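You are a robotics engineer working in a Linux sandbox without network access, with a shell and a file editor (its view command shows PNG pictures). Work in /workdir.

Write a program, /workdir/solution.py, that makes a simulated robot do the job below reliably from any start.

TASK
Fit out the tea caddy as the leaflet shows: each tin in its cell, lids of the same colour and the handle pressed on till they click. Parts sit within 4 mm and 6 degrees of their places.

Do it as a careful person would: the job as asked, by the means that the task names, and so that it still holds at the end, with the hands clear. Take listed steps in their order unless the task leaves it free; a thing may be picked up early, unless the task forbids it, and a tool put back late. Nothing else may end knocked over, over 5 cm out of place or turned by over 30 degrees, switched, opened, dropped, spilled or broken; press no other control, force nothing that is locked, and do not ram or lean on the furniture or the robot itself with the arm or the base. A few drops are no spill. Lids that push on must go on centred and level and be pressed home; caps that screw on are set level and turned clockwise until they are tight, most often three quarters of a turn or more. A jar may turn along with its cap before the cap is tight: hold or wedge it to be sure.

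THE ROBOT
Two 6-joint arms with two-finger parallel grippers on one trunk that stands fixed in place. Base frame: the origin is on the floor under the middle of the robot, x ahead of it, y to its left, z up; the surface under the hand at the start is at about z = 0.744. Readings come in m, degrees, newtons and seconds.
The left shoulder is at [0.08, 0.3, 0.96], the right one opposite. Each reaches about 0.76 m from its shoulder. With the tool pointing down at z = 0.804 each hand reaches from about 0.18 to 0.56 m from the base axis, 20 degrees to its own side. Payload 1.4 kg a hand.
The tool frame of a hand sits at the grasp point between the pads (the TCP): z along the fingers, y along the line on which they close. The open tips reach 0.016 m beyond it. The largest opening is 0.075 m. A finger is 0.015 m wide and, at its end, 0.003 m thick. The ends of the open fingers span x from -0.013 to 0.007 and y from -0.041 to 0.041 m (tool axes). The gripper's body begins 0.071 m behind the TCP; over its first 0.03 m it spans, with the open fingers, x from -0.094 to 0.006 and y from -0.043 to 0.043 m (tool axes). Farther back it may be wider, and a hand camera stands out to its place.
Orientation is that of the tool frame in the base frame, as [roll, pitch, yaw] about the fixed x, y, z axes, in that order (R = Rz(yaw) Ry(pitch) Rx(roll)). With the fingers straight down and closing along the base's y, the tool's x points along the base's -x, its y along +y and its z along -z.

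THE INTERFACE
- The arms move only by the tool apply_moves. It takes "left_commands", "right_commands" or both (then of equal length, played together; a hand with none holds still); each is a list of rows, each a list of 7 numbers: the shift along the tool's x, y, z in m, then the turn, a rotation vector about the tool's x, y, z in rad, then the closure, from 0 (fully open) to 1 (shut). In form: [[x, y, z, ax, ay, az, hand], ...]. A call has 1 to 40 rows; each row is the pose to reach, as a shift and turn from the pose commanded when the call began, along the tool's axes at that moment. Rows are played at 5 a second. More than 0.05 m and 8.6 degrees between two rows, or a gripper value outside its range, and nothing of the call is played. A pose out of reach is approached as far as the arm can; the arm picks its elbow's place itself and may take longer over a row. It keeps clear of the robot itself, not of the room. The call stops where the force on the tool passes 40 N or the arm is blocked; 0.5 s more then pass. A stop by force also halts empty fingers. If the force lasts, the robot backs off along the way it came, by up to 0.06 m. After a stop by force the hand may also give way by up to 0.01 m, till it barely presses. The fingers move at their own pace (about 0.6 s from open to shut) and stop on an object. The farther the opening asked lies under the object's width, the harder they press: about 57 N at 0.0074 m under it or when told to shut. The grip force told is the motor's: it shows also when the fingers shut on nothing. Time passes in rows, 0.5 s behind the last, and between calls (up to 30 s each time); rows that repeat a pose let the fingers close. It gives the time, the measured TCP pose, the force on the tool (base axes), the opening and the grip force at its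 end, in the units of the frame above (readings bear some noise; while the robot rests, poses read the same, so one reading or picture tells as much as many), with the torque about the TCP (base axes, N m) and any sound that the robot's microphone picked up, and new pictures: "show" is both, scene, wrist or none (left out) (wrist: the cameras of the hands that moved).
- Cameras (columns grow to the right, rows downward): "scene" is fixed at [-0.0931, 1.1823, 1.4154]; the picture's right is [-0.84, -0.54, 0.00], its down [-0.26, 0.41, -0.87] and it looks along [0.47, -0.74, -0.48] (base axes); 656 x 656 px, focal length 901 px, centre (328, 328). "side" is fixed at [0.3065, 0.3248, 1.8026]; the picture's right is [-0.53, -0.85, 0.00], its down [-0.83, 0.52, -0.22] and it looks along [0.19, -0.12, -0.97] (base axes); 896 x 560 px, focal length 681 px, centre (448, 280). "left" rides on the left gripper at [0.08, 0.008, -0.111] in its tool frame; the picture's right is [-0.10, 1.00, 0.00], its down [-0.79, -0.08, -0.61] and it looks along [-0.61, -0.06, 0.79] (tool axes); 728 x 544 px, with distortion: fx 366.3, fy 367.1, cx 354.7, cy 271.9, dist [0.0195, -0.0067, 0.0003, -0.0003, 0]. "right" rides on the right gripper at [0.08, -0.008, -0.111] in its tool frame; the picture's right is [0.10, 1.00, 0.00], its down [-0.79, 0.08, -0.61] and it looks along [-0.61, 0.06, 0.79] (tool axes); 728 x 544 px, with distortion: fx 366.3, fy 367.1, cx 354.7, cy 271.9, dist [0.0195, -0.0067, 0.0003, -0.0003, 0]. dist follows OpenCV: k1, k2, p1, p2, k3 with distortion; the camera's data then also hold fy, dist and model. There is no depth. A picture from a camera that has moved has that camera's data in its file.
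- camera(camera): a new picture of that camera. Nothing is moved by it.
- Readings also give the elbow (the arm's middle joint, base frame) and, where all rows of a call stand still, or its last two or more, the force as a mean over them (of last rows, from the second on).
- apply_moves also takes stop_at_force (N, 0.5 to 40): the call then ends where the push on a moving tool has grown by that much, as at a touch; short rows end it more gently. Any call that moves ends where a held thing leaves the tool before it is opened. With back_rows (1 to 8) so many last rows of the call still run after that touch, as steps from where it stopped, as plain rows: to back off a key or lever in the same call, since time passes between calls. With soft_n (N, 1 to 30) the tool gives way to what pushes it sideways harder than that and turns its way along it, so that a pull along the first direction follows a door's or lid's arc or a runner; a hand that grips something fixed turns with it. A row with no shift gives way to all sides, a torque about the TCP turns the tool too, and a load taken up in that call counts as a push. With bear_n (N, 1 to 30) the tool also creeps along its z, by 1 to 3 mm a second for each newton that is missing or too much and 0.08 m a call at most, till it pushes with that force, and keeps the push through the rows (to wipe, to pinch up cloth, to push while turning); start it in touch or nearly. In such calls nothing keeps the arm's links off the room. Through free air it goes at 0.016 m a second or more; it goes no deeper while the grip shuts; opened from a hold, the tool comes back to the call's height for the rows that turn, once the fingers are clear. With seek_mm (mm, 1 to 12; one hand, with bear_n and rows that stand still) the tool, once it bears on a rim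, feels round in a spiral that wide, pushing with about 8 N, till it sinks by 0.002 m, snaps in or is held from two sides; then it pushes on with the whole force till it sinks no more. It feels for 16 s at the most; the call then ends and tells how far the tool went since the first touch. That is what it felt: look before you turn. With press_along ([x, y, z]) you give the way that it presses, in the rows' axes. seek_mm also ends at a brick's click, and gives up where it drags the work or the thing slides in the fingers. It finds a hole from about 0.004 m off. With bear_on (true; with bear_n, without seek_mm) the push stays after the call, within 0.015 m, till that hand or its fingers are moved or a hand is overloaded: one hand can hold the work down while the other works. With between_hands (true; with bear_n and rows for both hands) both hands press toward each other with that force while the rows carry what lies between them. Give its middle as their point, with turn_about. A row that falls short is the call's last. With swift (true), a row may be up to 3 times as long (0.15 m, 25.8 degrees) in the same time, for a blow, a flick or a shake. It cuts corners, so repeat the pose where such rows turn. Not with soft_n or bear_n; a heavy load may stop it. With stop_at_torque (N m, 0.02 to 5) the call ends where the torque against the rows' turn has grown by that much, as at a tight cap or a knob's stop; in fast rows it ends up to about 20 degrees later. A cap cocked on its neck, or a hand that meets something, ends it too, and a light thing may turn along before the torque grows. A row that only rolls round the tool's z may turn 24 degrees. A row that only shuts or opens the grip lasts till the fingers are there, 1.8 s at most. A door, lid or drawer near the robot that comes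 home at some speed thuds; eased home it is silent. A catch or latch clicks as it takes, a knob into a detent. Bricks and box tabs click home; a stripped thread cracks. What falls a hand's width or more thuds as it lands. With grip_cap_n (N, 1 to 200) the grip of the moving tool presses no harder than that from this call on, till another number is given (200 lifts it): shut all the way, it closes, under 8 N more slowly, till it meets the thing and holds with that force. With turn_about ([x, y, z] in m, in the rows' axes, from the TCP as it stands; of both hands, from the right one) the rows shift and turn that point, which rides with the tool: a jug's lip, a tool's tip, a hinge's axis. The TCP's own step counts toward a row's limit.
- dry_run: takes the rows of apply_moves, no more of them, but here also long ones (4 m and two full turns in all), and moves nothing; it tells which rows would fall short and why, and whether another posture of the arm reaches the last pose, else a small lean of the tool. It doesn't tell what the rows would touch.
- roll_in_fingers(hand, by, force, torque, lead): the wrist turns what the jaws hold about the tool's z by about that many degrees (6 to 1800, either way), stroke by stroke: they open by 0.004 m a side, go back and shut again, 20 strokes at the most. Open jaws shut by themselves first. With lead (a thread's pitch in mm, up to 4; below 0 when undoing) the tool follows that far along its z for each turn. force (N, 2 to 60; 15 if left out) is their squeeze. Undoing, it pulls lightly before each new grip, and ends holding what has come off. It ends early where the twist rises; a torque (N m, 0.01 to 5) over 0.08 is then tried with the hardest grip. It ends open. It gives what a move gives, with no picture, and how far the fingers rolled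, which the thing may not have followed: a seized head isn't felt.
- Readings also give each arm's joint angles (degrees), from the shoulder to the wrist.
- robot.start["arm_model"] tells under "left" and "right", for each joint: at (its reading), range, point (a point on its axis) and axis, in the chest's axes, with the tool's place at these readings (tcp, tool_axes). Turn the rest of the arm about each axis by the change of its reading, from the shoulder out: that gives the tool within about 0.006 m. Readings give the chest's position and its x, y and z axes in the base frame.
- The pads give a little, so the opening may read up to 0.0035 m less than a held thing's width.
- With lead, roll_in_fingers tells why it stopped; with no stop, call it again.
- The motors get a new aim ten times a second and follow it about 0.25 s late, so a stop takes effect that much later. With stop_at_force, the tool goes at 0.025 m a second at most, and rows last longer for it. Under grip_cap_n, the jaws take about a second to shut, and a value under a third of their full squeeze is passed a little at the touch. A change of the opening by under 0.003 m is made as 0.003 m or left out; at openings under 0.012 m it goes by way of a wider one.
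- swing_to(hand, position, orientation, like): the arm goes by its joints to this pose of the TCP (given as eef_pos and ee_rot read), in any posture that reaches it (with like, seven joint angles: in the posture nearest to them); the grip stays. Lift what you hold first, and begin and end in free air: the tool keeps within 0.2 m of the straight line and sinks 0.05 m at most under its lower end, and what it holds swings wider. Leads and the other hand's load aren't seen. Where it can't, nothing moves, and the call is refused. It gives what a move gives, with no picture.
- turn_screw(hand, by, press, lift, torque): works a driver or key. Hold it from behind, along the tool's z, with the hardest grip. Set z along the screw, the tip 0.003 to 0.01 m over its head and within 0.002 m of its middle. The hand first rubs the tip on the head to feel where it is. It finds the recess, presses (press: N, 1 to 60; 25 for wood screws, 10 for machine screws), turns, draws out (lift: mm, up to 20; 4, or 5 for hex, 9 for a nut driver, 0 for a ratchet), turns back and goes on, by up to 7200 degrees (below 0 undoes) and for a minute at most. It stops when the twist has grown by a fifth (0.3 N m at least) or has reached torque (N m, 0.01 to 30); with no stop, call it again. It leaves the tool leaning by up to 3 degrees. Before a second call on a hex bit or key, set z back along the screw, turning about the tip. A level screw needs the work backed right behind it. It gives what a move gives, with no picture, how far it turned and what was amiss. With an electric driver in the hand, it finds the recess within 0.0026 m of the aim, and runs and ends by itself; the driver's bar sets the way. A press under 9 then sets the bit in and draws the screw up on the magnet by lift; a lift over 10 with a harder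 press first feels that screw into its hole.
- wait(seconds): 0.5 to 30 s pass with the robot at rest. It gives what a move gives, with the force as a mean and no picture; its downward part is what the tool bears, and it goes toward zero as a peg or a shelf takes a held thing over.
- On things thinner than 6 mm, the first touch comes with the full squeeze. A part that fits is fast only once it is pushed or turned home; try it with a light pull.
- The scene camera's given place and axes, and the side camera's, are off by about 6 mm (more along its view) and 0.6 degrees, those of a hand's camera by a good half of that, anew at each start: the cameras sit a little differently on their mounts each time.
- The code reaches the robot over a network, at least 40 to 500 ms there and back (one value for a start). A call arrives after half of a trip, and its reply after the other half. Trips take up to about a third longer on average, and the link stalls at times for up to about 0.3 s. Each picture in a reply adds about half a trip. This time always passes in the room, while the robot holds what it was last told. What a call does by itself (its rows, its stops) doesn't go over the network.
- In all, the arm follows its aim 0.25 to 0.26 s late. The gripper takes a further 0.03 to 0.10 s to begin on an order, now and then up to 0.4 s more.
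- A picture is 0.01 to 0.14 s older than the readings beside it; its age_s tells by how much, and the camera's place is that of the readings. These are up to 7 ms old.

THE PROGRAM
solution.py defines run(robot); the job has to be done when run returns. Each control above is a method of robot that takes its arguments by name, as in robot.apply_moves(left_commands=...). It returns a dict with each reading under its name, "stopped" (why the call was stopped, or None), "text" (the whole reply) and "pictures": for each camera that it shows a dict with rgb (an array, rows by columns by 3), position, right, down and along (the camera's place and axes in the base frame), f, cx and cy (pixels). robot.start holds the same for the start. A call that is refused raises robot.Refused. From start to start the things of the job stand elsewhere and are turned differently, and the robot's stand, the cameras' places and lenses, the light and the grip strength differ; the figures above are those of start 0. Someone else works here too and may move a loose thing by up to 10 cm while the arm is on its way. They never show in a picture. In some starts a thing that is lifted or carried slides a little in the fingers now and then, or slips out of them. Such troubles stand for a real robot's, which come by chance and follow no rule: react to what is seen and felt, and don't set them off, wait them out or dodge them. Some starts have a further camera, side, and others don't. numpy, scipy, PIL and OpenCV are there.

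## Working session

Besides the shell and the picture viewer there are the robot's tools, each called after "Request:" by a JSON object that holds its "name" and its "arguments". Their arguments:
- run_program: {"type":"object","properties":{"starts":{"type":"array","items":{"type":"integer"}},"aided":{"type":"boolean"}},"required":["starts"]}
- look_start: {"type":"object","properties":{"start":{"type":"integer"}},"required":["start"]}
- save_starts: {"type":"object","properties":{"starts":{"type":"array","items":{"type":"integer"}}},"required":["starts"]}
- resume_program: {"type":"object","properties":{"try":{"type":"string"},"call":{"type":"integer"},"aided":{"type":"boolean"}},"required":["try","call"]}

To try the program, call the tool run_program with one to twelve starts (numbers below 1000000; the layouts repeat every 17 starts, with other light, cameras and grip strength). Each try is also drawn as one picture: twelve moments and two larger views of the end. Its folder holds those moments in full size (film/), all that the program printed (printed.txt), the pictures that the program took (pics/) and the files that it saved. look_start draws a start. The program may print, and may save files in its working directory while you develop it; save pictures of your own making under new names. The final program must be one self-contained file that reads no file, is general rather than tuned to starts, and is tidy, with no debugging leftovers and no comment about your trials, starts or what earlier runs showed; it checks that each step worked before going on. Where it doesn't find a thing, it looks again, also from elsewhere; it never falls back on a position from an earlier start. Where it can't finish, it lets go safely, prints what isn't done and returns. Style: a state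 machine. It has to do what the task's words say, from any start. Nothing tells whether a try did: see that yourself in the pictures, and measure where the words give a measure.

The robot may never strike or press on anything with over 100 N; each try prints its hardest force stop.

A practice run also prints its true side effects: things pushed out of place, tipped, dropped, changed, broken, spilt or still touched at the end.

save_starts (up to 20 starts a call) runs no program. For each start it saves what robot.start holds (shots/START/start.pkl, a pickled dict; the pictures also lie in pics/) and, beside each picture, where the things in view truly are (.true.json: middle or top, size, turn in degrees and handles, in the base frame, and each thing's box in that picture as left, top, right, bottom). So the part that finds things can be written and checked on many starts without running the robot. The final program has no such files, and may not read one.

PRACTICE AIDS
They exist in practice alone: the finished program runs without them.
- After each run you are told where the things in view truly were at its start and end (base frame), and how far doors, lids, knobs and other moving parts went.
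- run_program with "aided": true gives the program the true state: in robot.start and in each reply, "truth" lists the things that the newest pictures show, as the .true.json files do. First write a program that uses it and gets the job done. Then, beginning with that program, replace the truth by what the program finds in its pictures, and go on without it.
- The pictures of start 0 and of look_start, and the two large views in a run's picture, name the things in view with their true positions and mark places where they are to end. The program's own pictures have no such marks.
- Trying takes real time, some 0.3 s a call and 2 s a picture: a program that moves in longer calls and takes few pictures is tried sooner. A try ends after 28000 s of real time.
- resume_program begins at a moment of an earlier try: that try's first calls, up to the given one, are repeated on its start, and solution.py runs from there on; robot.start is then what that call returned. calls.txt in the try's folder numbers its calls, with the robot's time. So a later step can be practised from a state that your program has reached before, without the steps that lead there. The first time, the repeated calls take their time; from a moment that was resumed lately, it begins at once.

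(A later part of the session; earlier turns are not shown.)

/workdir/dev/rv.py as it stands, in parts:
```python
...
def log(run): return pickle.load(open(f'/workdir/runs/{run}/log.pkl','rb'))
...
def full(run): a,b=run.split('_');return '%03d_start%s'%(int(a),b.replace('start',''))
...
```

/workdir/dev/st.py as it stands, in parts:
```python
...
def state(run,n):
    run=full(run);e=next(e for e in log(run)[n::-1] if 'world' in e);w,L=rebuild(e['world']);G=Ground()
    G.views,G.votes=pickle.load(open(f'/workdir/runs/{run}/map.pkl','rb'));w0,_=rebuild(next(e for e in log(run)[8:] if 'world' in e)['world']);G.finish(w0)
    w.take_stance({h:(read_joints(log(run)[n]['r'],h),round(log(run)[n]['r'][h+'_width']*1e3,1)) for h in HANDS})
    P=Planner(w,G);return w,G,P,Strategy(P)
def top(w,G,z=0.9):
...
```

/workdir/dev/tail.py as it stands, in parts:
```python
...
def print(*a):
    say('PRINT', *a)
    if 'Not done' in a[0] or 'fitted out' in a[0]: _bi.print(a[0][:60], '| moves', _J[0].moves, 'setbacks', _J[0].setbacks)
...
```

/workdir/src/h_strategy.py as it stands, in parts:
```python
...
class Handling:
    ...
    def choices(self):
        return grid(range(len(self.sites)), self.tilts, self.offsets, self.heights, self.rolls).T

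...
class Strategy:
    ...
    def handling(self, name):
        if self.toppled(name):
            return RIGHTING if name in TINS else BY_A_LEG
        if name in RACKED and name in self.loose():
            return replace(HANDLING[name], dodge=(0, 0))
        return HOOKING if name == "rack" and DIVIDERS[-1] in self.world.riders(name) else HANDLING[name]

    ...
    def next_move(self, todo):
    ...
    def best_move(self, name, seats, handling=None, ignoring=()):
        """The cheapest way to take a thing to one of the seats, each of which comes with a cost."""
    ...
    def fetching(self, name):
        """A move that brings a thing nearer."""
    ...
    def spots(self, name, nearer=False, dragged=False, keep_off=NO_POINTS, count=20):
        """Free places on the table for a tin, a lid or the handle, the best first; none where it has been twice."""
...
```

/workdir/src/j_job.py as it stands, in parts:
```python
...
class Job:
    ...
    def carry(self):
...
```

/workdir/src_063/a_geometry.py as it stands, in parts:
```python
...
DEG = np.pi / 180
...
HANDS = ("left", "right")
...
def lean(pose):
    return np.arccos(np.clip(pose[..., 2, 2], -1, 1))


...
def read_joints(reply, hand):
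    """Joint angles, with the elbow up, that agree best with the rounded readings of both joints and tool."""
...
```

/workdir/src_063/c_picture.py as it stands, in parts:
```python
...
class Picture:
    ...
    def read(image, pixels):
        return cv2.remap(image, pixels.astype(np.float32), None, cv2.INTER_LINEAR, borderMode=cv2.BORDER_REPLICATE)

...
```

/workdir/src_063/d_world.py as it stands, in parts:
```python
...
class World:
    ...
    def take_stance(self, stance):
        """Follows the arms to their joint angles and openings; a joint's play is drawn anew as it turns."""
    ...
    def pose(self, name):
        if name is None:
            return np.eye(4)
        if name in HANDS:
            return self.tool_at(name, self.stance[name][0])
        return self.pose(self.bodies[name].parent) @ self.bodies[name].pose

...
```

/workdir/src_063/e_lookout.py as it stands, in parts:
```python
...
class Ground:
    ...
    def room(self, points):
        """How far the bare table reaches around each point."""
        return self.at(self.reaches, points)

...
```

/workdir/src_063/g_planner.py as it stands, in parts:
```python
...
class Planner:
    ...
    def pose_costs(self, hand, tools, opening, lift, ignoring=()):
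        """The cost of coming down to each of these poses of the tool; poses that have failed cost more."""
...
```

View /workdir/v/a.png

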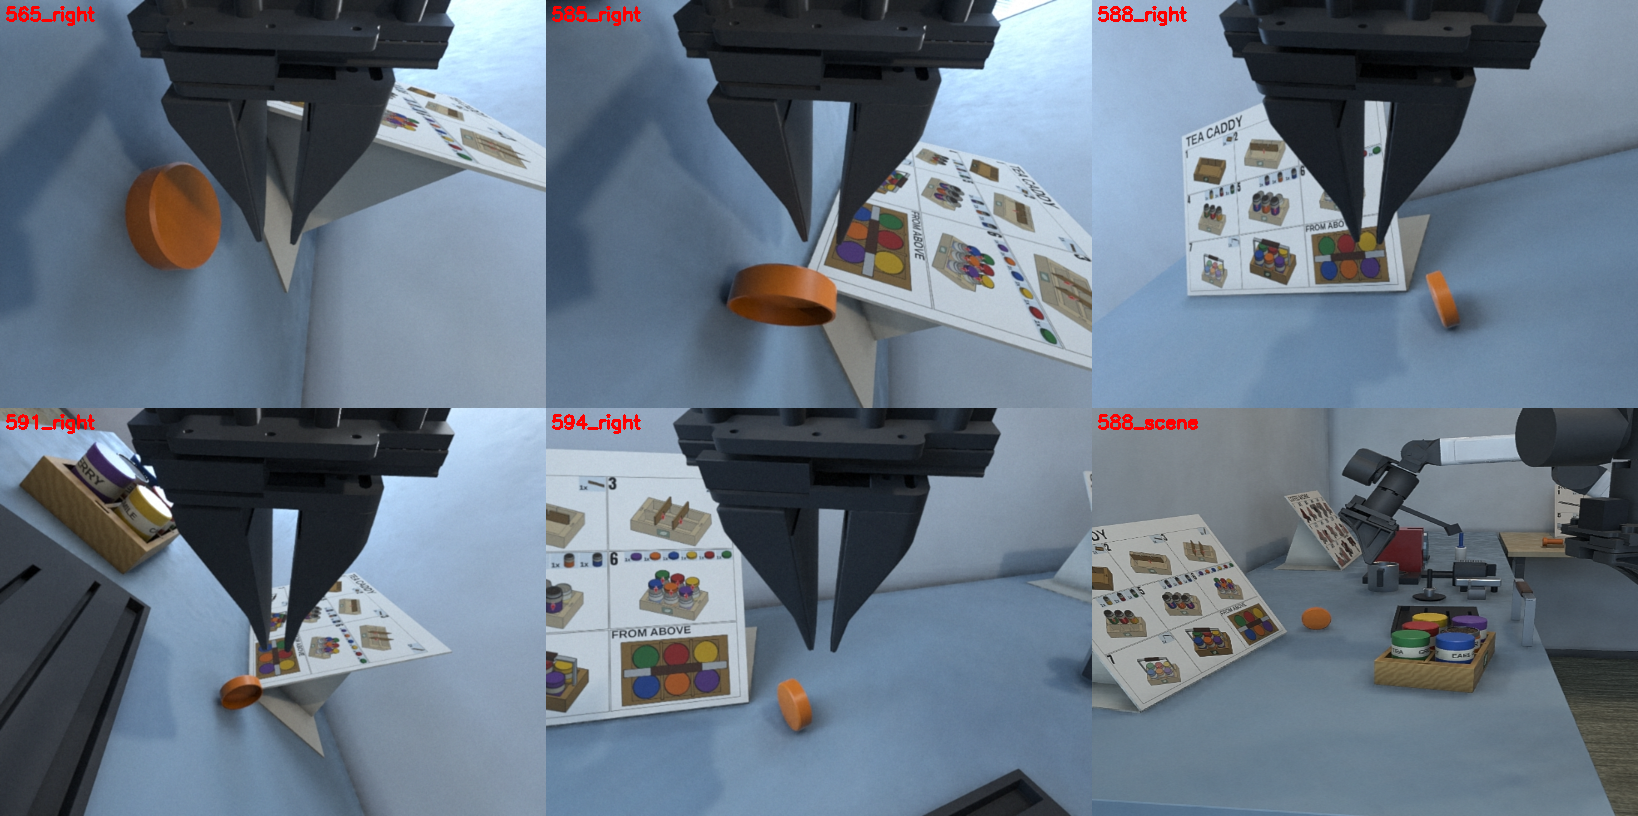

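```bash
cd /workdir/dev; export OMP_NUM_THREADS=1; sed -n '/^class Ground/,$p' ../src/e_lookout.py; cat > t1.py <<'E'
from st import *
ims=[]
for run,n in (('64_183',504),('64_222',775),('64_184',513),('64_184',949)):
    w,G,P,S=state(run,n);ims.append(top(w,G,0.7))
    if run=='64_183':
        a,b=w.pose('orange lid')[:3,3],np.array([680,-150,w.pose('table')[2,3]])
        pts=a+np.linspace(0,1,9)[:,None]*(b-a);print(G.room(pts[None]).round())
cv2.imwrite('/workdir/v/a.png',np.vstack([np.hstack(ims[:2]),np.hstack(ims[2:])]))
E
python t1.py
```

```text
class Ground:
    """A map that tells bare table from its edge and from things that aren't part of the job."""
    STEP, CORNER, SIZE = 10, np.array([0, -900]), (110, 180)

    def __init__(self):
        self.cells = self.CORNER + self.STEP * grid(*map(range, self.SIZE))
        self.views, self.votes = np.zeros((2, len(self.cells)))
        self.reaches, self.risks, self.heights = np.zeros((3, *self.SIZE))

    def study(self, world, picture):
        points = carry(world.pose("table"), np.c_[self.cells, np.ones(len(self.cells))])
        gap = world.clearance(points, [name for name in ON_TABLE if name in world.bodies], 80)
        seen = world.in_sight(picture, points)
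        known = seen & (gap > 15) & (gap < 60)
        if known.sum() > 100:
            pixels = picture.project(carry(inv(world.pose(picture.camera)), points))
            red, green, blue = np.log(picture.read(cv2.blur(picture.rgb, (3, 3)), pixels[None])[0] + 3.0).T
            blueness, redness, brightness = (v - np.median(v[known]) for v in (blue - green, red - green, green))
            bare = (blueness > -0.09) & (blueness < 0.2) & (np.abs(redness) < 0.15) & (brightness > -0.6)
            self.views += seen | (gap < 10)
            self.votes += (seen & bare) | (gap < 10)

    def finish(self, world):
        """Draws the maps. The work area is the bare table among the things; all else may rise steeply from it."""
        corners = [carry(world.pose(name), SHAPES[name].solids[0]) for name in ON_TABLE if name in world.bodies]
        planes = ConvexHull(np.vstack([*corners, *SHOULDER.values()])[:, :2]).equations
        among = (self.cells @ planes[:, :2].T + planes[:, 2] < 20).all(1).reshape(self.SIZE)
        far = np.all([norm(self.cells - SHOULDER[hand][:2], axis=1) > 380 for hand in HANDS], 0).reshape(self.SIZE)
        bare = ((self.votes > 0.35 * self.views) & (self.votes > 1)).reshape(self.SIZE)
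        bare = cv2.medianBlur(bare.astype(np.uint8), 3)
        taken = (bare == 0) & (np.maximum.accumulate(bare) & (self.views > 1).reshape(self.SIZE) | far & ~among)
        taken = cv2.morphologyEx(taken, cv2.MORPH_OPEN, np.ones((3, 3)))
        self.reaches, beyond = (self.STEP * cv2.distanceTransform(area, cv2.DIST_L2, 3)
                                for area in (bare & among, 1 - (bare & among)))
        self.risks = np.where(bare, 0.3 * ~among, 1)
        self.heights = cv2.dilate(taken, np.ones((7, 7))) * np.minimum(40 * taken + 1.6 * beyond, 270)

    def at(self, image, points):
        cell = np.clip(np.round((points[..., :2] - self.CORNER) / self.STEP), 0, np.subtract(self.SIZE, 1))
        return image[tuple(np.moveaxis(cell.astype(int), -1, 0))]

    def room(self, points):
        """How far the bare table reaches around each point."""
        return self.at(self.reaches, points)

    def risk(self, points):
        """How likely it is that there is no bare table at each point."""
        return self.at(self.risks, points)

    def clutter(self, points):
        """The likely height of whatever else stands at each point."""
        return self.at(self.heights, points)
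[[ 46.  66.  71.  79.  74.  78.  78.  97. 103.]]
```

View /workdir/v/a.png

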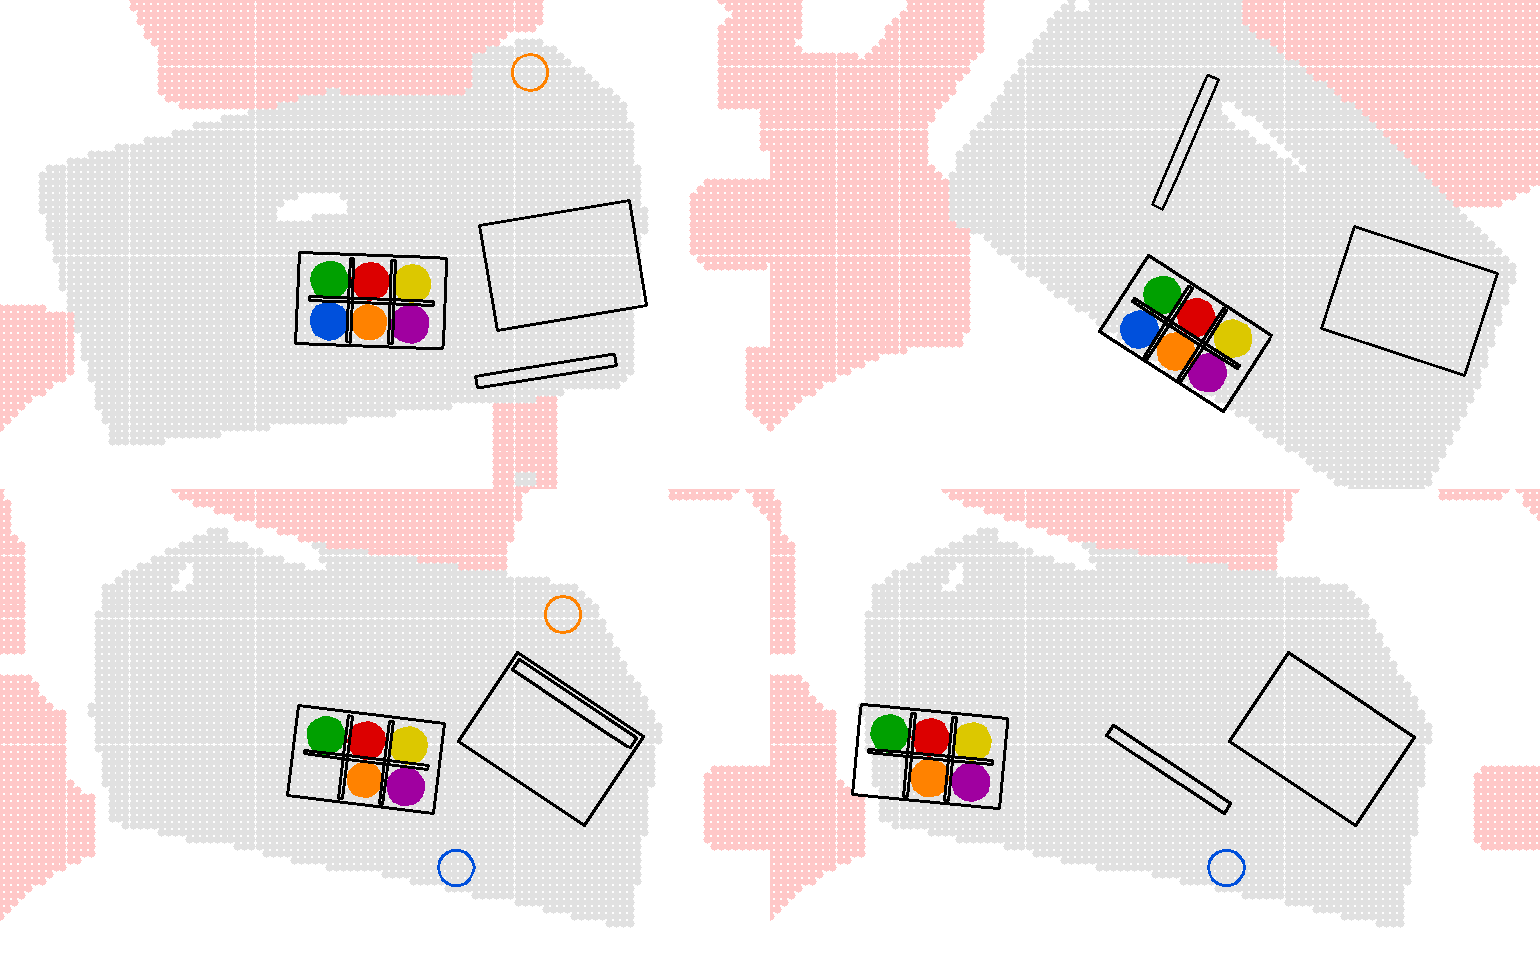

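```bash
cd /workdir/dev; export OMP_NUM_THREADS=1; cat ../src/g_planner.py | sed -n 1,110p; cat > t2.py <<'E'
from st import *
def sh(m,w):
    if not m: return m
    return (m.name,m.hand,m.seat.parent,round(m.cost,1),(w.pose(m.seat.parent)@m.seat.pose)[:2,3].round())
for run,n in (('64_222',775),('64_184',949)):
    w,G,P,S=state(run,n);S.todo=['handle'];S.arranged=True
    print(run,w.bodies['handle'].parent,w.pose('handle')[:3,3].round(),lean(w.pose('handle'))/DEG,w.pose('caddy')[:3,3].round())
    print('direct',sh(S.best_move('handle',[(S.seats['handle'],0)]),w))
    sp=S.spots('handle',nearer=True);print(len(sp),[(s.pose[:2,3].round().tolist(),round(c,1)) for s,c in sp[:5]])
    print('fetch',sh(S.fetching('handle'),w))
    h=S.handling('handle')
    for hand in HANDS:
        t=P.pose_costs(hand,w.pose('handle')@h.takes,h.opening,h.lift,set()).min(0)
        g=P.pose_costs(hand,w.pose('caddy')@S.seats['handle'].pose@h.grips,h.parting,h.lift,{'handle'}).min(0)
        print(hand,'take tilts',sorted(set(h.choices[1][np.isfinite(t)])),'give',sorted(set(h.choices[1][np.isfinite(g)])))
    print('next',sh(S.next_move(['handle']),w))
E
python t2.py
```

```text
# ---------------------------------------------------------------- postures and paths

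DOWN = np.diag([-1.0, 1, -1, 1])
PAD_POINT = np.array([2.0, 0, 9])
FINGER_END = np.array([(7, 0, 15.9), (-3.9, 0, 15.9), (-16.7, 0, 2.1)])
TRUNK = Shape([box((-100, 162), 455, (795, 930))])


def slanted(tilt):
    """The tool pointing down, with its fingers swung by the tilt towards x."""
    return turn("y", -np.asarray(tilt, float)) @ DOWN


def stand_by(hand, bearing, out, height, yaw=0, tilt=0, roll=0):
    """A posture high over the table, given about the shoulder in degrees and millimetres."""
    place = shift(*SHOULDER[hand]) @ turn("z", bearing * DEG) @ shift(out, 0, height)
    return inverse(hand, place @ turn("z", yaw * DEG) @ slanted(tilt * DEG) @ turn("x", roll * DEG))


REST = {"left": stand_by("left", 25, 200, 30), "right": stand_by("right", -20, 200, 30)}


def finger_probes(opening):
    """Points on the fingers, and the margins that they are to keep."""
    depths = np.array([15.9, 12, 8, 3, -3, -11, -20, -30, -42, -54, -68])
    back = np.interp(-depths, (-15.9, -2.1, 35, 53), (-3.9, -16.7, -50, -96))
    thick = np.interp(-depths, (-15.9, 0, 11, 54), (2.9, 5.6, 7.6, 25))
    points = np.vstack([np.c_[7 + share * (back - 7), side * (opening / 2 + layer * thick), depths]
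                        for share, layer in ((0, 0), (0, 1), (0.5, 1), (1, 1), (1, 0)) for side in SIDES])
    points = np.vstack([points, grid((7, -45, -96), (-43, -20, 0, 20, 43), (-66, -84))])
    return points, 0.05 * (15.9 - points[:, 2])


def hand_clearance(world, hand, joints, opening, ignoring=(), load=None):
    """For each posture, the least room around the arm and what it holds, and the lowest points that were tried."""
    tool = world.tool_at(hand, joints)
    points, margins = finger_probes(opening)
    if load:
        outline = carry(world.bodies[load].pose, SHAPES[load].fixed_edges[::3, :3])
        points, margins = np.vstack([points, outline]), np.r_[margins, np.zeros(len(outline))]
    centres, radii = spheres(hand, joints + world.joint_error(hand, joints), ARM_SPHERES[2:])
    points = np.concatenate([carry(tool, points), carry(world.base_error(hand), centres)], -2)
    margins = np.r_[margins, radii]
    names = [name for name in SHAPES if name in world.bodies and name not in (*ignoring, load)]
    gaps = np.minimum(world.clearance(points, names, margins + 24), TRUNK.distance(points))
    if "table" not in ignoring:
        gaps = np.minimum(gaps, points[..., 2] - world.pose("table")[2, 3])
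    return (gaps - margins).min(-1), points - np.outer(margins, (0, 0, 1))


def posture_cost(joints):
    """Grows as a joint nears its limit or the elbow straightens."""
    room = np.minimum(leeway(joints), (joints[..., 2] - LOWEST[2] - 5 * DEG) / 2) / DEG
    return np.where(room > 0.5, 6 * np.exp(-np.abs(room) / 3), np.inf)


def unsteadiness(joints, play):
    """A cost for fitting a part with so much play while the elbow is stretched."""
    return 0.6 / play * (np.maximum(-joints[..., 2] / DEG - 30, 0) / 11) ** 2


class Planner:
    """Finds postures and paths that keep clear of everything known."""

    def __init__(self, world, ground):
        self.world, self.ground = world, ground
        self.failures = {hand: [] for hand in HANDS}

    def load(self, hand):
        return next(iter(self.world.riders(hand)), None)

    def crowding(self, hand, joints, opening, ignoring=()):
        """A cost for each posture that grows as the hand nears the table, and as it nears anything else."""
        gap, points = hand_clearance(self.world, hand, joints, opening, ("table", *ignoring))
        heights = points[..., 2] - self.world.pose("table")[2, 3]
        gaps, clutter = np.array([gap, heights.min(-1)]), (self.ground.clutter(points) - heights).max(-1)
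        return np.where(gaps > 0.3, 6 * np.exp(-np.abs(gaps) / 2.5), np.inf).sum(0) + np.maximum(clutter, 0) / 5

    def descent(self, hand, tools, lift):
        """Postures on the way down to these poses of the tool, the last first."""
        low, middle, high = (self.world.joints_for(hand, shift(z=height) @ tools) for height in (0, lift / 2, lift))
        return low, high, middle, high - 3 * DEG * LIFT, high - 6 * DEG * LIFT

    def pose_costs(self, hand, tools, opening, lift, ignoring=()):
        """The cost of coming down to each of these poses of the tool; poses that have failed cost more."""
        postures = self.descent(hand, tools, lift)
        costs = np.maximum(posture_cost(postures[0]), posture_cost(postures[1]))
        for joints in postures:
            alive = np.isfinite(costs)
            if alive.any():
                cost = posture_cost(joints[alive]) + self.crowding(hand, joints[alive], opening, ignoring)
                costs[alive] = np.maximum(costs[alive], cost)
        return costs + 2 * sum(alike(failure, tools, 30, 17) for failure in self.failures[hand])

    def arm_gap(self, hand, joints, other_joints):
        (own, own_radii), (other, other_radii) = (spheres(name, angles, ARM_SPHERES + HAND_SPHERES)
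                                                  for name, angles in ((hand, joints), (OTHER[hand], other_joints)))
        return (norm(own[..., None, :] - other, axis=-1) - own_radii[:, None] - other_radii).min((-1, -2))

    def levelled(self, hand, path):
        """The path with the wrist turned so that a load leans no more than at its ends."""
        tools = forward(hand, path)
        up = unit(np.linspace(tools[0, 2, :3], tools[-1, 2, :3], len(path)))
        twist = np.cross(up, tools[:, 2, :3])
        pivot = shift(*inv(FLANGE)[:3, 3])
        turned = inverse(hand, tools @ pivot @ to_pose(np.c_[0 * twist, twist]) @ inv(pivot))
        return np.clip(turned, np.minimum(LOWEST, path), np.maximum(HIGHEST, path))

64_222 table [697. -43. 747.] 0.22202767584300406 [424. -44. 747.]
direct None
20 [([590.0, -210.0], np.float64(0.8)), ([590.0, 90.0], np.float64(1.1)), ([620.0, -230.0], np.float64(1.2)), ([620.0, 130.0], np.float64(1.4)), ([610.0, 60.0], np.float64(1.5))]
fetch None
left take tilts [] give [np.float64(-30.0), np.float64(-25.0), np.float64(-20.0), np.float64(-15.0), np.float64(-10.0), np.float64(-5.0), np.float64(0.0), np.float64(5.0), np.float64(10.0), np.float64(15.0), np.float64(20.0), np.float64(25.0), np.float64(30.0), np.float64(35.0), np.float64(40.0), np.float64(45.0), np.float64(50.0)]
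right take tilts [] give [np.float64(-5.0), np.float64(0.0), np.float64(5.0), np.float64(10.0), np.float64(15.0), np.float64(20.0), np.float64(25.0), np.float64(30.0), np.float64(35.0), np.float64(40.0), np.float64(45.0), np.float64(50.0)]
next None
64_184 table [499. -20. 740.] 0.17173018031908774 [518. 321. 740.]
direct None
0 []
fetch None
left take tilts [] give [np.float64(-30.0), np.float64(-25.0), np.float64(-20.0), np.float64(-15.0), np.float64(-10.0), np.float64(-5.0), np.float64(0.0), np.float64(5.0), np.float64(10.0), np.float64(15.0), np.float64(20.0), np.float64(25.0), np.float64(30.0), np.float64(35.0), np.float64(40.0), np.float64(45.0), np.float64(50.0)]
right take tilts [np.float64(10.0), np.float64(15.0), np.float64(20.0), np.float64(25.0), np.float64(30.0), np.float64(35.0), np.float64(40.0), np.float64(45.0), np.float64(50.0)] give []
next None
```

```bash
cd /workdir; grep -E "MOVE .* lid .*-> table" runs/0[4-6]*/log.txt | awk '{for(i=1;i<=NF;i++) if($i=="tilt" && $(i+1)>=55) print}' | sed -E 's/ +/ /g; s/runs.//; s/.log.txt//' | cut -c1-140
```

```text
043_start163:[629 1763] == MOVE blue lid right -> table cost 10.0 tilt 67 from [ 797. -157.] to [ 710. -190.]
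043_start163:[633 1779] == MOVE blue lid right -> table cost 16.3 tilt 70 from [ 808. -149.] to [ 700. -220.]
048_start177:[541 1300] == MOVE red lid left -> table cost 7.7 tilt 58 from [667. 98.] to [660. 220.]
048_start177:[562 1356] == MOVE red lid left -> table cost 9.0 tilt 68 from [667. 100.] to [670. 140.]
048_start177:[576 1392] == MOVE red lid left -> table cost 7.6 tilt 63 from [667. 107.] to [660. 220.]
048_start177:[593 1431] == MOVE red lid left -> table cost 7.9 tilt 58 from [667. 112.] to [660. 220.]
048_start177:[610 1472] == MOVE red lid left -> table cost 12.8 tilt 70 from [666. 115.] to [640. 240.]
048_start236:[577 1635] == MOVE yellow lid right -> table cost 7.7 tilt 58 from [ 162. -404.] to [ 210. -290.]
048_start236:[581 1643] == MOVE yellow lid right -> table cost 8.5 tilt 58 from [ 162. -404.] to [ 200. -330.]
048_start236:[597 1677] == MOVE yellow lid right -> table cost 6.8 tilt 58 from [ 169. -384.] to [ 230. -270.]
048_start236:[601 1689] == MOVE yellow lid right -> table cost 7.0 tilt 58 from [ 169. -384.] to [ 230. -270.]
048_start236:[605 1696] == MOVE yellow lid right -> table cost 7.1 tilt 58 from [ 169. -384.] to [ 230. -270.]
048_start236:[610 1711] == MOVE yellow lid right -> table cost 7.3 tilt 58 from [ 169. -384.] to [ 230. -270.]
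048_start236:[614 1718] == MOVE yellow lid right -> table cost 8.3 tilt 58 from [ 169. -384.] to [ 190. -340.]
048_start236:[628 1751] == MOVE yellow lid right -> table cost 5.9 tilt 58 from [ 190. -341.] to [ 250. -230.]
061_start1033:[476 1247] == MOVE orange lid right -> table cost 9.7 tilt 67 from [ 797. -207.] to [ 680. -150.]
061_start180:[573 1426] == MOVE blue lid right -> table cost 9.5 tilt 64 from [ 793. -160.] to [ 700. -220.]
061_start180:[577 1440] == MOVE blue lid right -> table cost 13.3 tilt 70 from [ 806. -154.] to [ 700. -220.]
061_start180:[597 1493] == MOVE blue lid right -> table cost 8.6 tilt 64 from [ 785. -167.] to [ 680. -230.]
061_start180:[600 1499] == MOVE blue lid right -> table cost 10.6 tilt 64 from [ 798. -159.] to [ 690. -220.]
064_start183:[504 1166] == MOVE orange lid right -> table cost 10.3 tilt 70 from [ 796. -206.] to [ 680. -150.]
```

```bash
cd /workdir/dev; export OMP_NUM_THREADS=1; cat > t3.py <<'E'
from st import *
import time
def sh(m,w):
    if not m: return m
    return (m.name,m.hand,m.seat.parent,round(float(m.cost),1),(w.pose(m.seat.parent)@m.seat.pose)[:2,3].round().tolist())
def trace(S,w,names=('unblocking','clearing','fetching','rearranging','towards')):
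    depth=[0]
    for nm in names:
        def wrap(f,nm=nm):
            def g(*a,**k):
                depth[0]+=1;r=f(*a,**k);depth[0]-=1
                print('  '*depth[0],nm,[x for x in a if isinstance(x,str)],[x.tilts for x in a if isinstance(x,Handling)],k.get('urgency',''),'->',sh(r,w));return r
            return g
        setattr(S,nm,wrap(getattr(S,nm)))
if __name__=='__main__':
  for n in (513,573,590):
    w,G,P,S=state('64_184',n);S.arranged=True;trace(S,w)
    print('==',n,w.pose('caddy')[:2,3].round());t=time.time()
    print(sh(S.next_move(['orange lid','handle']),w),round(time.time()-t))
E
python t3.py
```

```text
== 513 [514.  27.]
       towards [] []  -> ('caddy', 'left', 'table', 1.8, [474.0, 187.0])
     rearranging [] []  -> ('caddy', 'left', 'table', 1.8, [474.0, 187.0])
   clearing ['rack'] []  -> ('caddy', 'left', 'table', 1.8, [474.0, 187.0])
 unblocking ['orange lid'] []  -> ('caddy', 'left', 'table', 1.8, [474.0, 187.0])
('caddy', 'left', 'table', 1.8, [474.0, 187.0]) 1
== 573 [454. 165.]
       towards [] []  -> None
       towards [] []  -> None
       towards [] []  -> None
       towards [] []  -> ('caddy', 'left', 'table', 1.8, [494.0, 265.0])
     rearranging [] []  -> ('caddy', 'left', 'table', 1.8, [494.0, 265.0])
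   clearing ['rack'] []  -> ('caddy', 'left', 'table', 1.8, [494.0, 265.0])
 unblocking ['orange lid'] []  -> ('caddy', 'left', 'table', 1.8, [494.0, 265.0])
('caddy', 'left', 'table', 1.8, [494.0, 265.0]) 1
== 590 [495. 267.]
 unblocking ['orange lid'] []  -> None
         towards [] []  -> ('caddy', 'left', 'table', 3.2, [455.0, 167.0])
       rearranging [] []  -> ('caddy', 'left', 'table', 3.2, [455.0, 167.0])
     clearing ['rack'] []  -> ('caddy', 'left', 'table', 3.2, [455.0, 167.0])
   unblocking ['orange lid'] []  -> ('caddy', 'left', 'table', 3.2, [455.0, 167.0])
 fetching ['orange lid'] []  -> ('caddy', 'left', 'table', 3.2, [455.0, 167.0])
('caddy', 'left', 'table', 3.2, [455.0, 167.0]) 2
```

```bash
cd /workdir/dev; export OMP_NUM_THREADS=1; cat > t4.py <<'E'
from t3 import *
for n in (535,):
    w,G,P,S=state('64_184',n);S.arranged=True;trace(S,w,('unblocking','clearing','rearranging','towards','moving'))
    f=S.towards
    def g(goals):
        print('GOALS',{k:v[:2,3].round().tolist() for k,v in goals.items()});return f(goals)
    S.towards=g
    print('==',n,w.pose('caddy')[:2,3].round(),w.pose('rack')[:2,3].round());t=time.time()
    print(sh(S.next_move(['orange lid','handle']),w),round(time.time()-t))
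E
python t4.py; cat plan.py | head -70
```

```text
== 535 [475. 186.] [ 560. -249.]
GOALS {'caddy': [435.0, 26.0], 'rack': [543.0, -238.0]}
       towards [] []  -> None
GOALS {'caddy': [475.0, 26.0], 'rack': [543.0, -238.0]}
       towards [] []  -> None
GOALS {'caddy': [495.0, 66.0], 'rack': [543.0, -238.0]}
       towards [] []  -> None
GOALS {'caddy': [515.0, 26.0], 'rack': [543.0, -238.0]}
       towards [] []  -> None
GOALS {'caddy': [515.0, 306.0], 'rack': [543.0, -238.0]}
         moving ['caddy'] []  -> ('caddy', 'left', 'table', 2.7, [515.0, 306.0])
       towards [] []  -> ('caddy', 'left', 'table', 2.7, [515.0, 306.0])
     rearranging [] []  -> ('caddy', 'left', 'table', 2.7, [515.0, 306.0])
   clearing ['rack'] []  -> ('caddy', 'left', 'table', 2.7, [515.0, 306.0])
 unblocking ['orange lid'] []  -> ('caddy', 'left', 'table', 2.7, [515.0, 306.0])
('caddy', 'left', 'table', 2.7, [515.0, 306.0]) 1
"""strategy alone, moves applied by teleport"""
import sys; sys.path.insert(0,'/workdir/dev')
from lib import *
import os
def setup(i):
    w=World({h:(REST[h],8) for h in HANDS});L=Lookout(w);G=Ground()
    th=util.things(i);z=np.mean([t['foot_top_z'][0] for t in th if ' tin' in t['name']])*1e3
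    w.put('table',None,shift(z=z),spread())
    for t in th:
        n={'tea caddy':'caddy','long divider':'rack'}.get(t['name']) or (t['name'].split()[0]+(' lid' if 'lid' in t['name'] else ' tin'))
        if n in ON_TABLE: L.place(w,n,shift(*np.array(t['centre'][:2])*1e3)@turn('z',t['yaw']*DEG*(n in('caddy','rack'))),spread())
    f='/workdir/maps/%d.pkl'%i
    if os.path.exists(f): G.views,G.votes=pickle.load(open(f,'rb'))
    else:
        G.views+=5;G.votes+=5*(G.cells[:,0]>min(w.pose(n)[0,3] for n in w.riders('table'))-45)
    G.finish(w);return w,G
def sh(n): return ''.join(x[:1] if i==0 else x[0].upper() for i,x in enumerate(n.split()))
def plan(i):
    w,G=setup(i);S=Strategy(Planner(w,G));todo=[n for s in STEPS for n in s];out=[];t0=time.time()
    if any(n not in w.bodies for n in ON_TABLE): return '%d incomplete truth'%i
    home=w.bodies['rack'].pose
    while len(out)<45:
        m=S.next_move(todo) if todo else S.restoring('rack',home)
        if not m:
            if not todo:
                if norm((w.bodies['rack'].pose-home)[:3,3])>40: out.append('FAIL-restore')
                break
            n=todo.pop(0);out.append('FAIL-'+sh(n));w.put(n,S.seats[n].parent,S.seats[n].pose,spread());continue
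        d=norm((m.seat.pose-w.bodies[m.name].pose)[:2,3]);tilt=np.arccos(-m.grip[2,2])/DEG
        if m.name=='handle' and m.seat.parent in TINS:
            t=m.seat.parent;p=S.middle(t);u=unit((p-SHOULDER[m.hand])*(1,1,0));out.append('[TOW %s %s%.0f x%.0f (%.1f)]'%(sh(t),m.hand[0],tilt,(m.hold@shift(*PAD_POINT))[0,3],m.cost))
            w.bodies[t].pose=shift(*-u*next(k for k in range(400) if S.way_left(t,p-u*k)<5))@w.bodies[t].pose;continue
        if m.seat.parent=='table': out.append('[%s %s%.0f d%.0f]'%(m.name if ' ' not in m.name else sh(m.name)+'~'*m.handling.slides+'^'*(m.handling is NIPPING),m.hand[0],tilt,d))
        else: out.append('%s:%s%.0f(%.0f)'%(sh(m.name),m.hand[0],tilt,m.cost) if m.cost>5 else '.');todo.remove(m.name)
        w.put(m.name,m.seat.parent,m.seat.pose if not SHAPES[m.name].rings else shift(*m.seat.pose[:3,3]),spread())
    return '%d %.0fs '%(i,time.time()-t0)+' '.join(out).replace(' .','.')
if __name__=='__main__':
    from multiprocessing import Pool
    with Pool(2) as p:
        for r in p.imap(plan,[int(a) for a in sys.argv[1:]]): print(r,flush=True)
```

```bash
cd /workdir/dev; export OMP_NUM_THREADS=1; cat > t5.py <<'E'
from st import *
for run,a,b,lid in (('64_183',514,523,'orange lid'),('61_1033',476,500,'orange lid'),('61_180',577,597,'blue lid'),('61_180',600,625,'blue lid')):
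    L=log(full(run));txt=open(f'/workdir/runs/{full(run)}/log.txt').read().split('\n')
    num=lambda l:int(l[1:].split()[0])
    a=next(num(l) for l in txt if l.endswith('SLIDE') and num(l)>=a);b=next(num(l) for l in txt if l.endswith('RELEASE') and num(l)>=a)
    w,G,P,S=state(run,a);c=w.pose(lid)[:3,3];print(run,'lid',c.round())
    for n in range(a,b+1):
        w.take_stance({h:(read_joints(L[n]['r'],h),round(L[n]['r'][h+'_width']*1e3,1)) for h in HANDS});T=w.pose('right')
        tips=carry(T,np.array([(1.5,s*9,15.9) for s in (-1,1)]));tip=tips[tips[:,2].argmin()]
        print('  ',(tip-c).round(),end='')
    print(' heading',np.degrees(np.arctan2(T[1,2],T[0,2])).round(), 'pull',np.degrees(np.arctan2(*(c-tip)[1::-1])).round())
    w2,*_=state(run,b+6);print('   after',(w2.pose(lid)[:3,3]-c).round())
E
python t5.py; grep -n "LID_HEIGHT" ../src/b_shapes.py | head -3
```

```text
64_183 lid [ 796. -206.  739.]
   [26. 14.  9.]   [ 7. 25.  9.]   [-7. 23.  9.]   [-25.  28.  10.]   [-43.  38.  10.]   [-61.  56.   9.]   [-82.  58.  -1.]   [-97.  61.  -1.]   [-98.  64.  -0.]   [-98.  64.  -1.] heading 21.0 pull -33.0
   after [-124.   54.   -0.]
61_1033 lid [ 797. -207.  746.]
   [30.  6. 16.]   [29.  6. 11.]   [ 8. 24. 11.]   [-7. 23. 11.]   [-26.  30.  11.]   [-41.  41.  11.]   [-61.  53.  11.]   [-78.  61.  11.]   [-94.  69.  11.]   [-94.  69.  12.] heading 30.0 pull -36.0
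   after [-119.   56.   -0.]
61_180 lid [ 806. -154.  743.]
   [31.  4. 22.]   [30.  3. 18.]   [13. -6. 16.]   [ -2. -16.  14.]   [-20. -27.  13.]   [-39. -40.  -0.]   [-57. -47.  -1.]   [-72. -55.  -2.]   [-87. -65.  -1.]   [-86. -69.  -1.] heading -2.0 pull 39.0
   after [-116.  -71.   -0.]
61_180 lid [ 798. -159.  743.]
   [29. -7. 19.]   [28. -7. 15.]   [ 10. -17.  14.]   [ -7. -25.  12.]   [-23. -35.  11.]   [-39. -44.  10.]   [-55. -52.  10.]   [-71. -60.  10.]   [-86. -69.  10.]   [-86. -69.   9.] heading -11.0 pull 39.0
   after [-113.  -61.   -0.]
91:DIVIDER_HEIGHT, TIN_HEIGHT, LID_HEIGHT, GRIP_HEIGHT = 38.0, 71.1, 14.0, 101.2
149:    return Shape([drum((25.7, 0), (25.7, 12.7), (24.3, LID_HEIGHT))], rings=[(25.5, 0), (25.6, 12.7)],
150:                 brows=[(24.4, LID_HEIGHT)], flanks=[(25.7, 0, 11), (25.7, 0, 12)],
```

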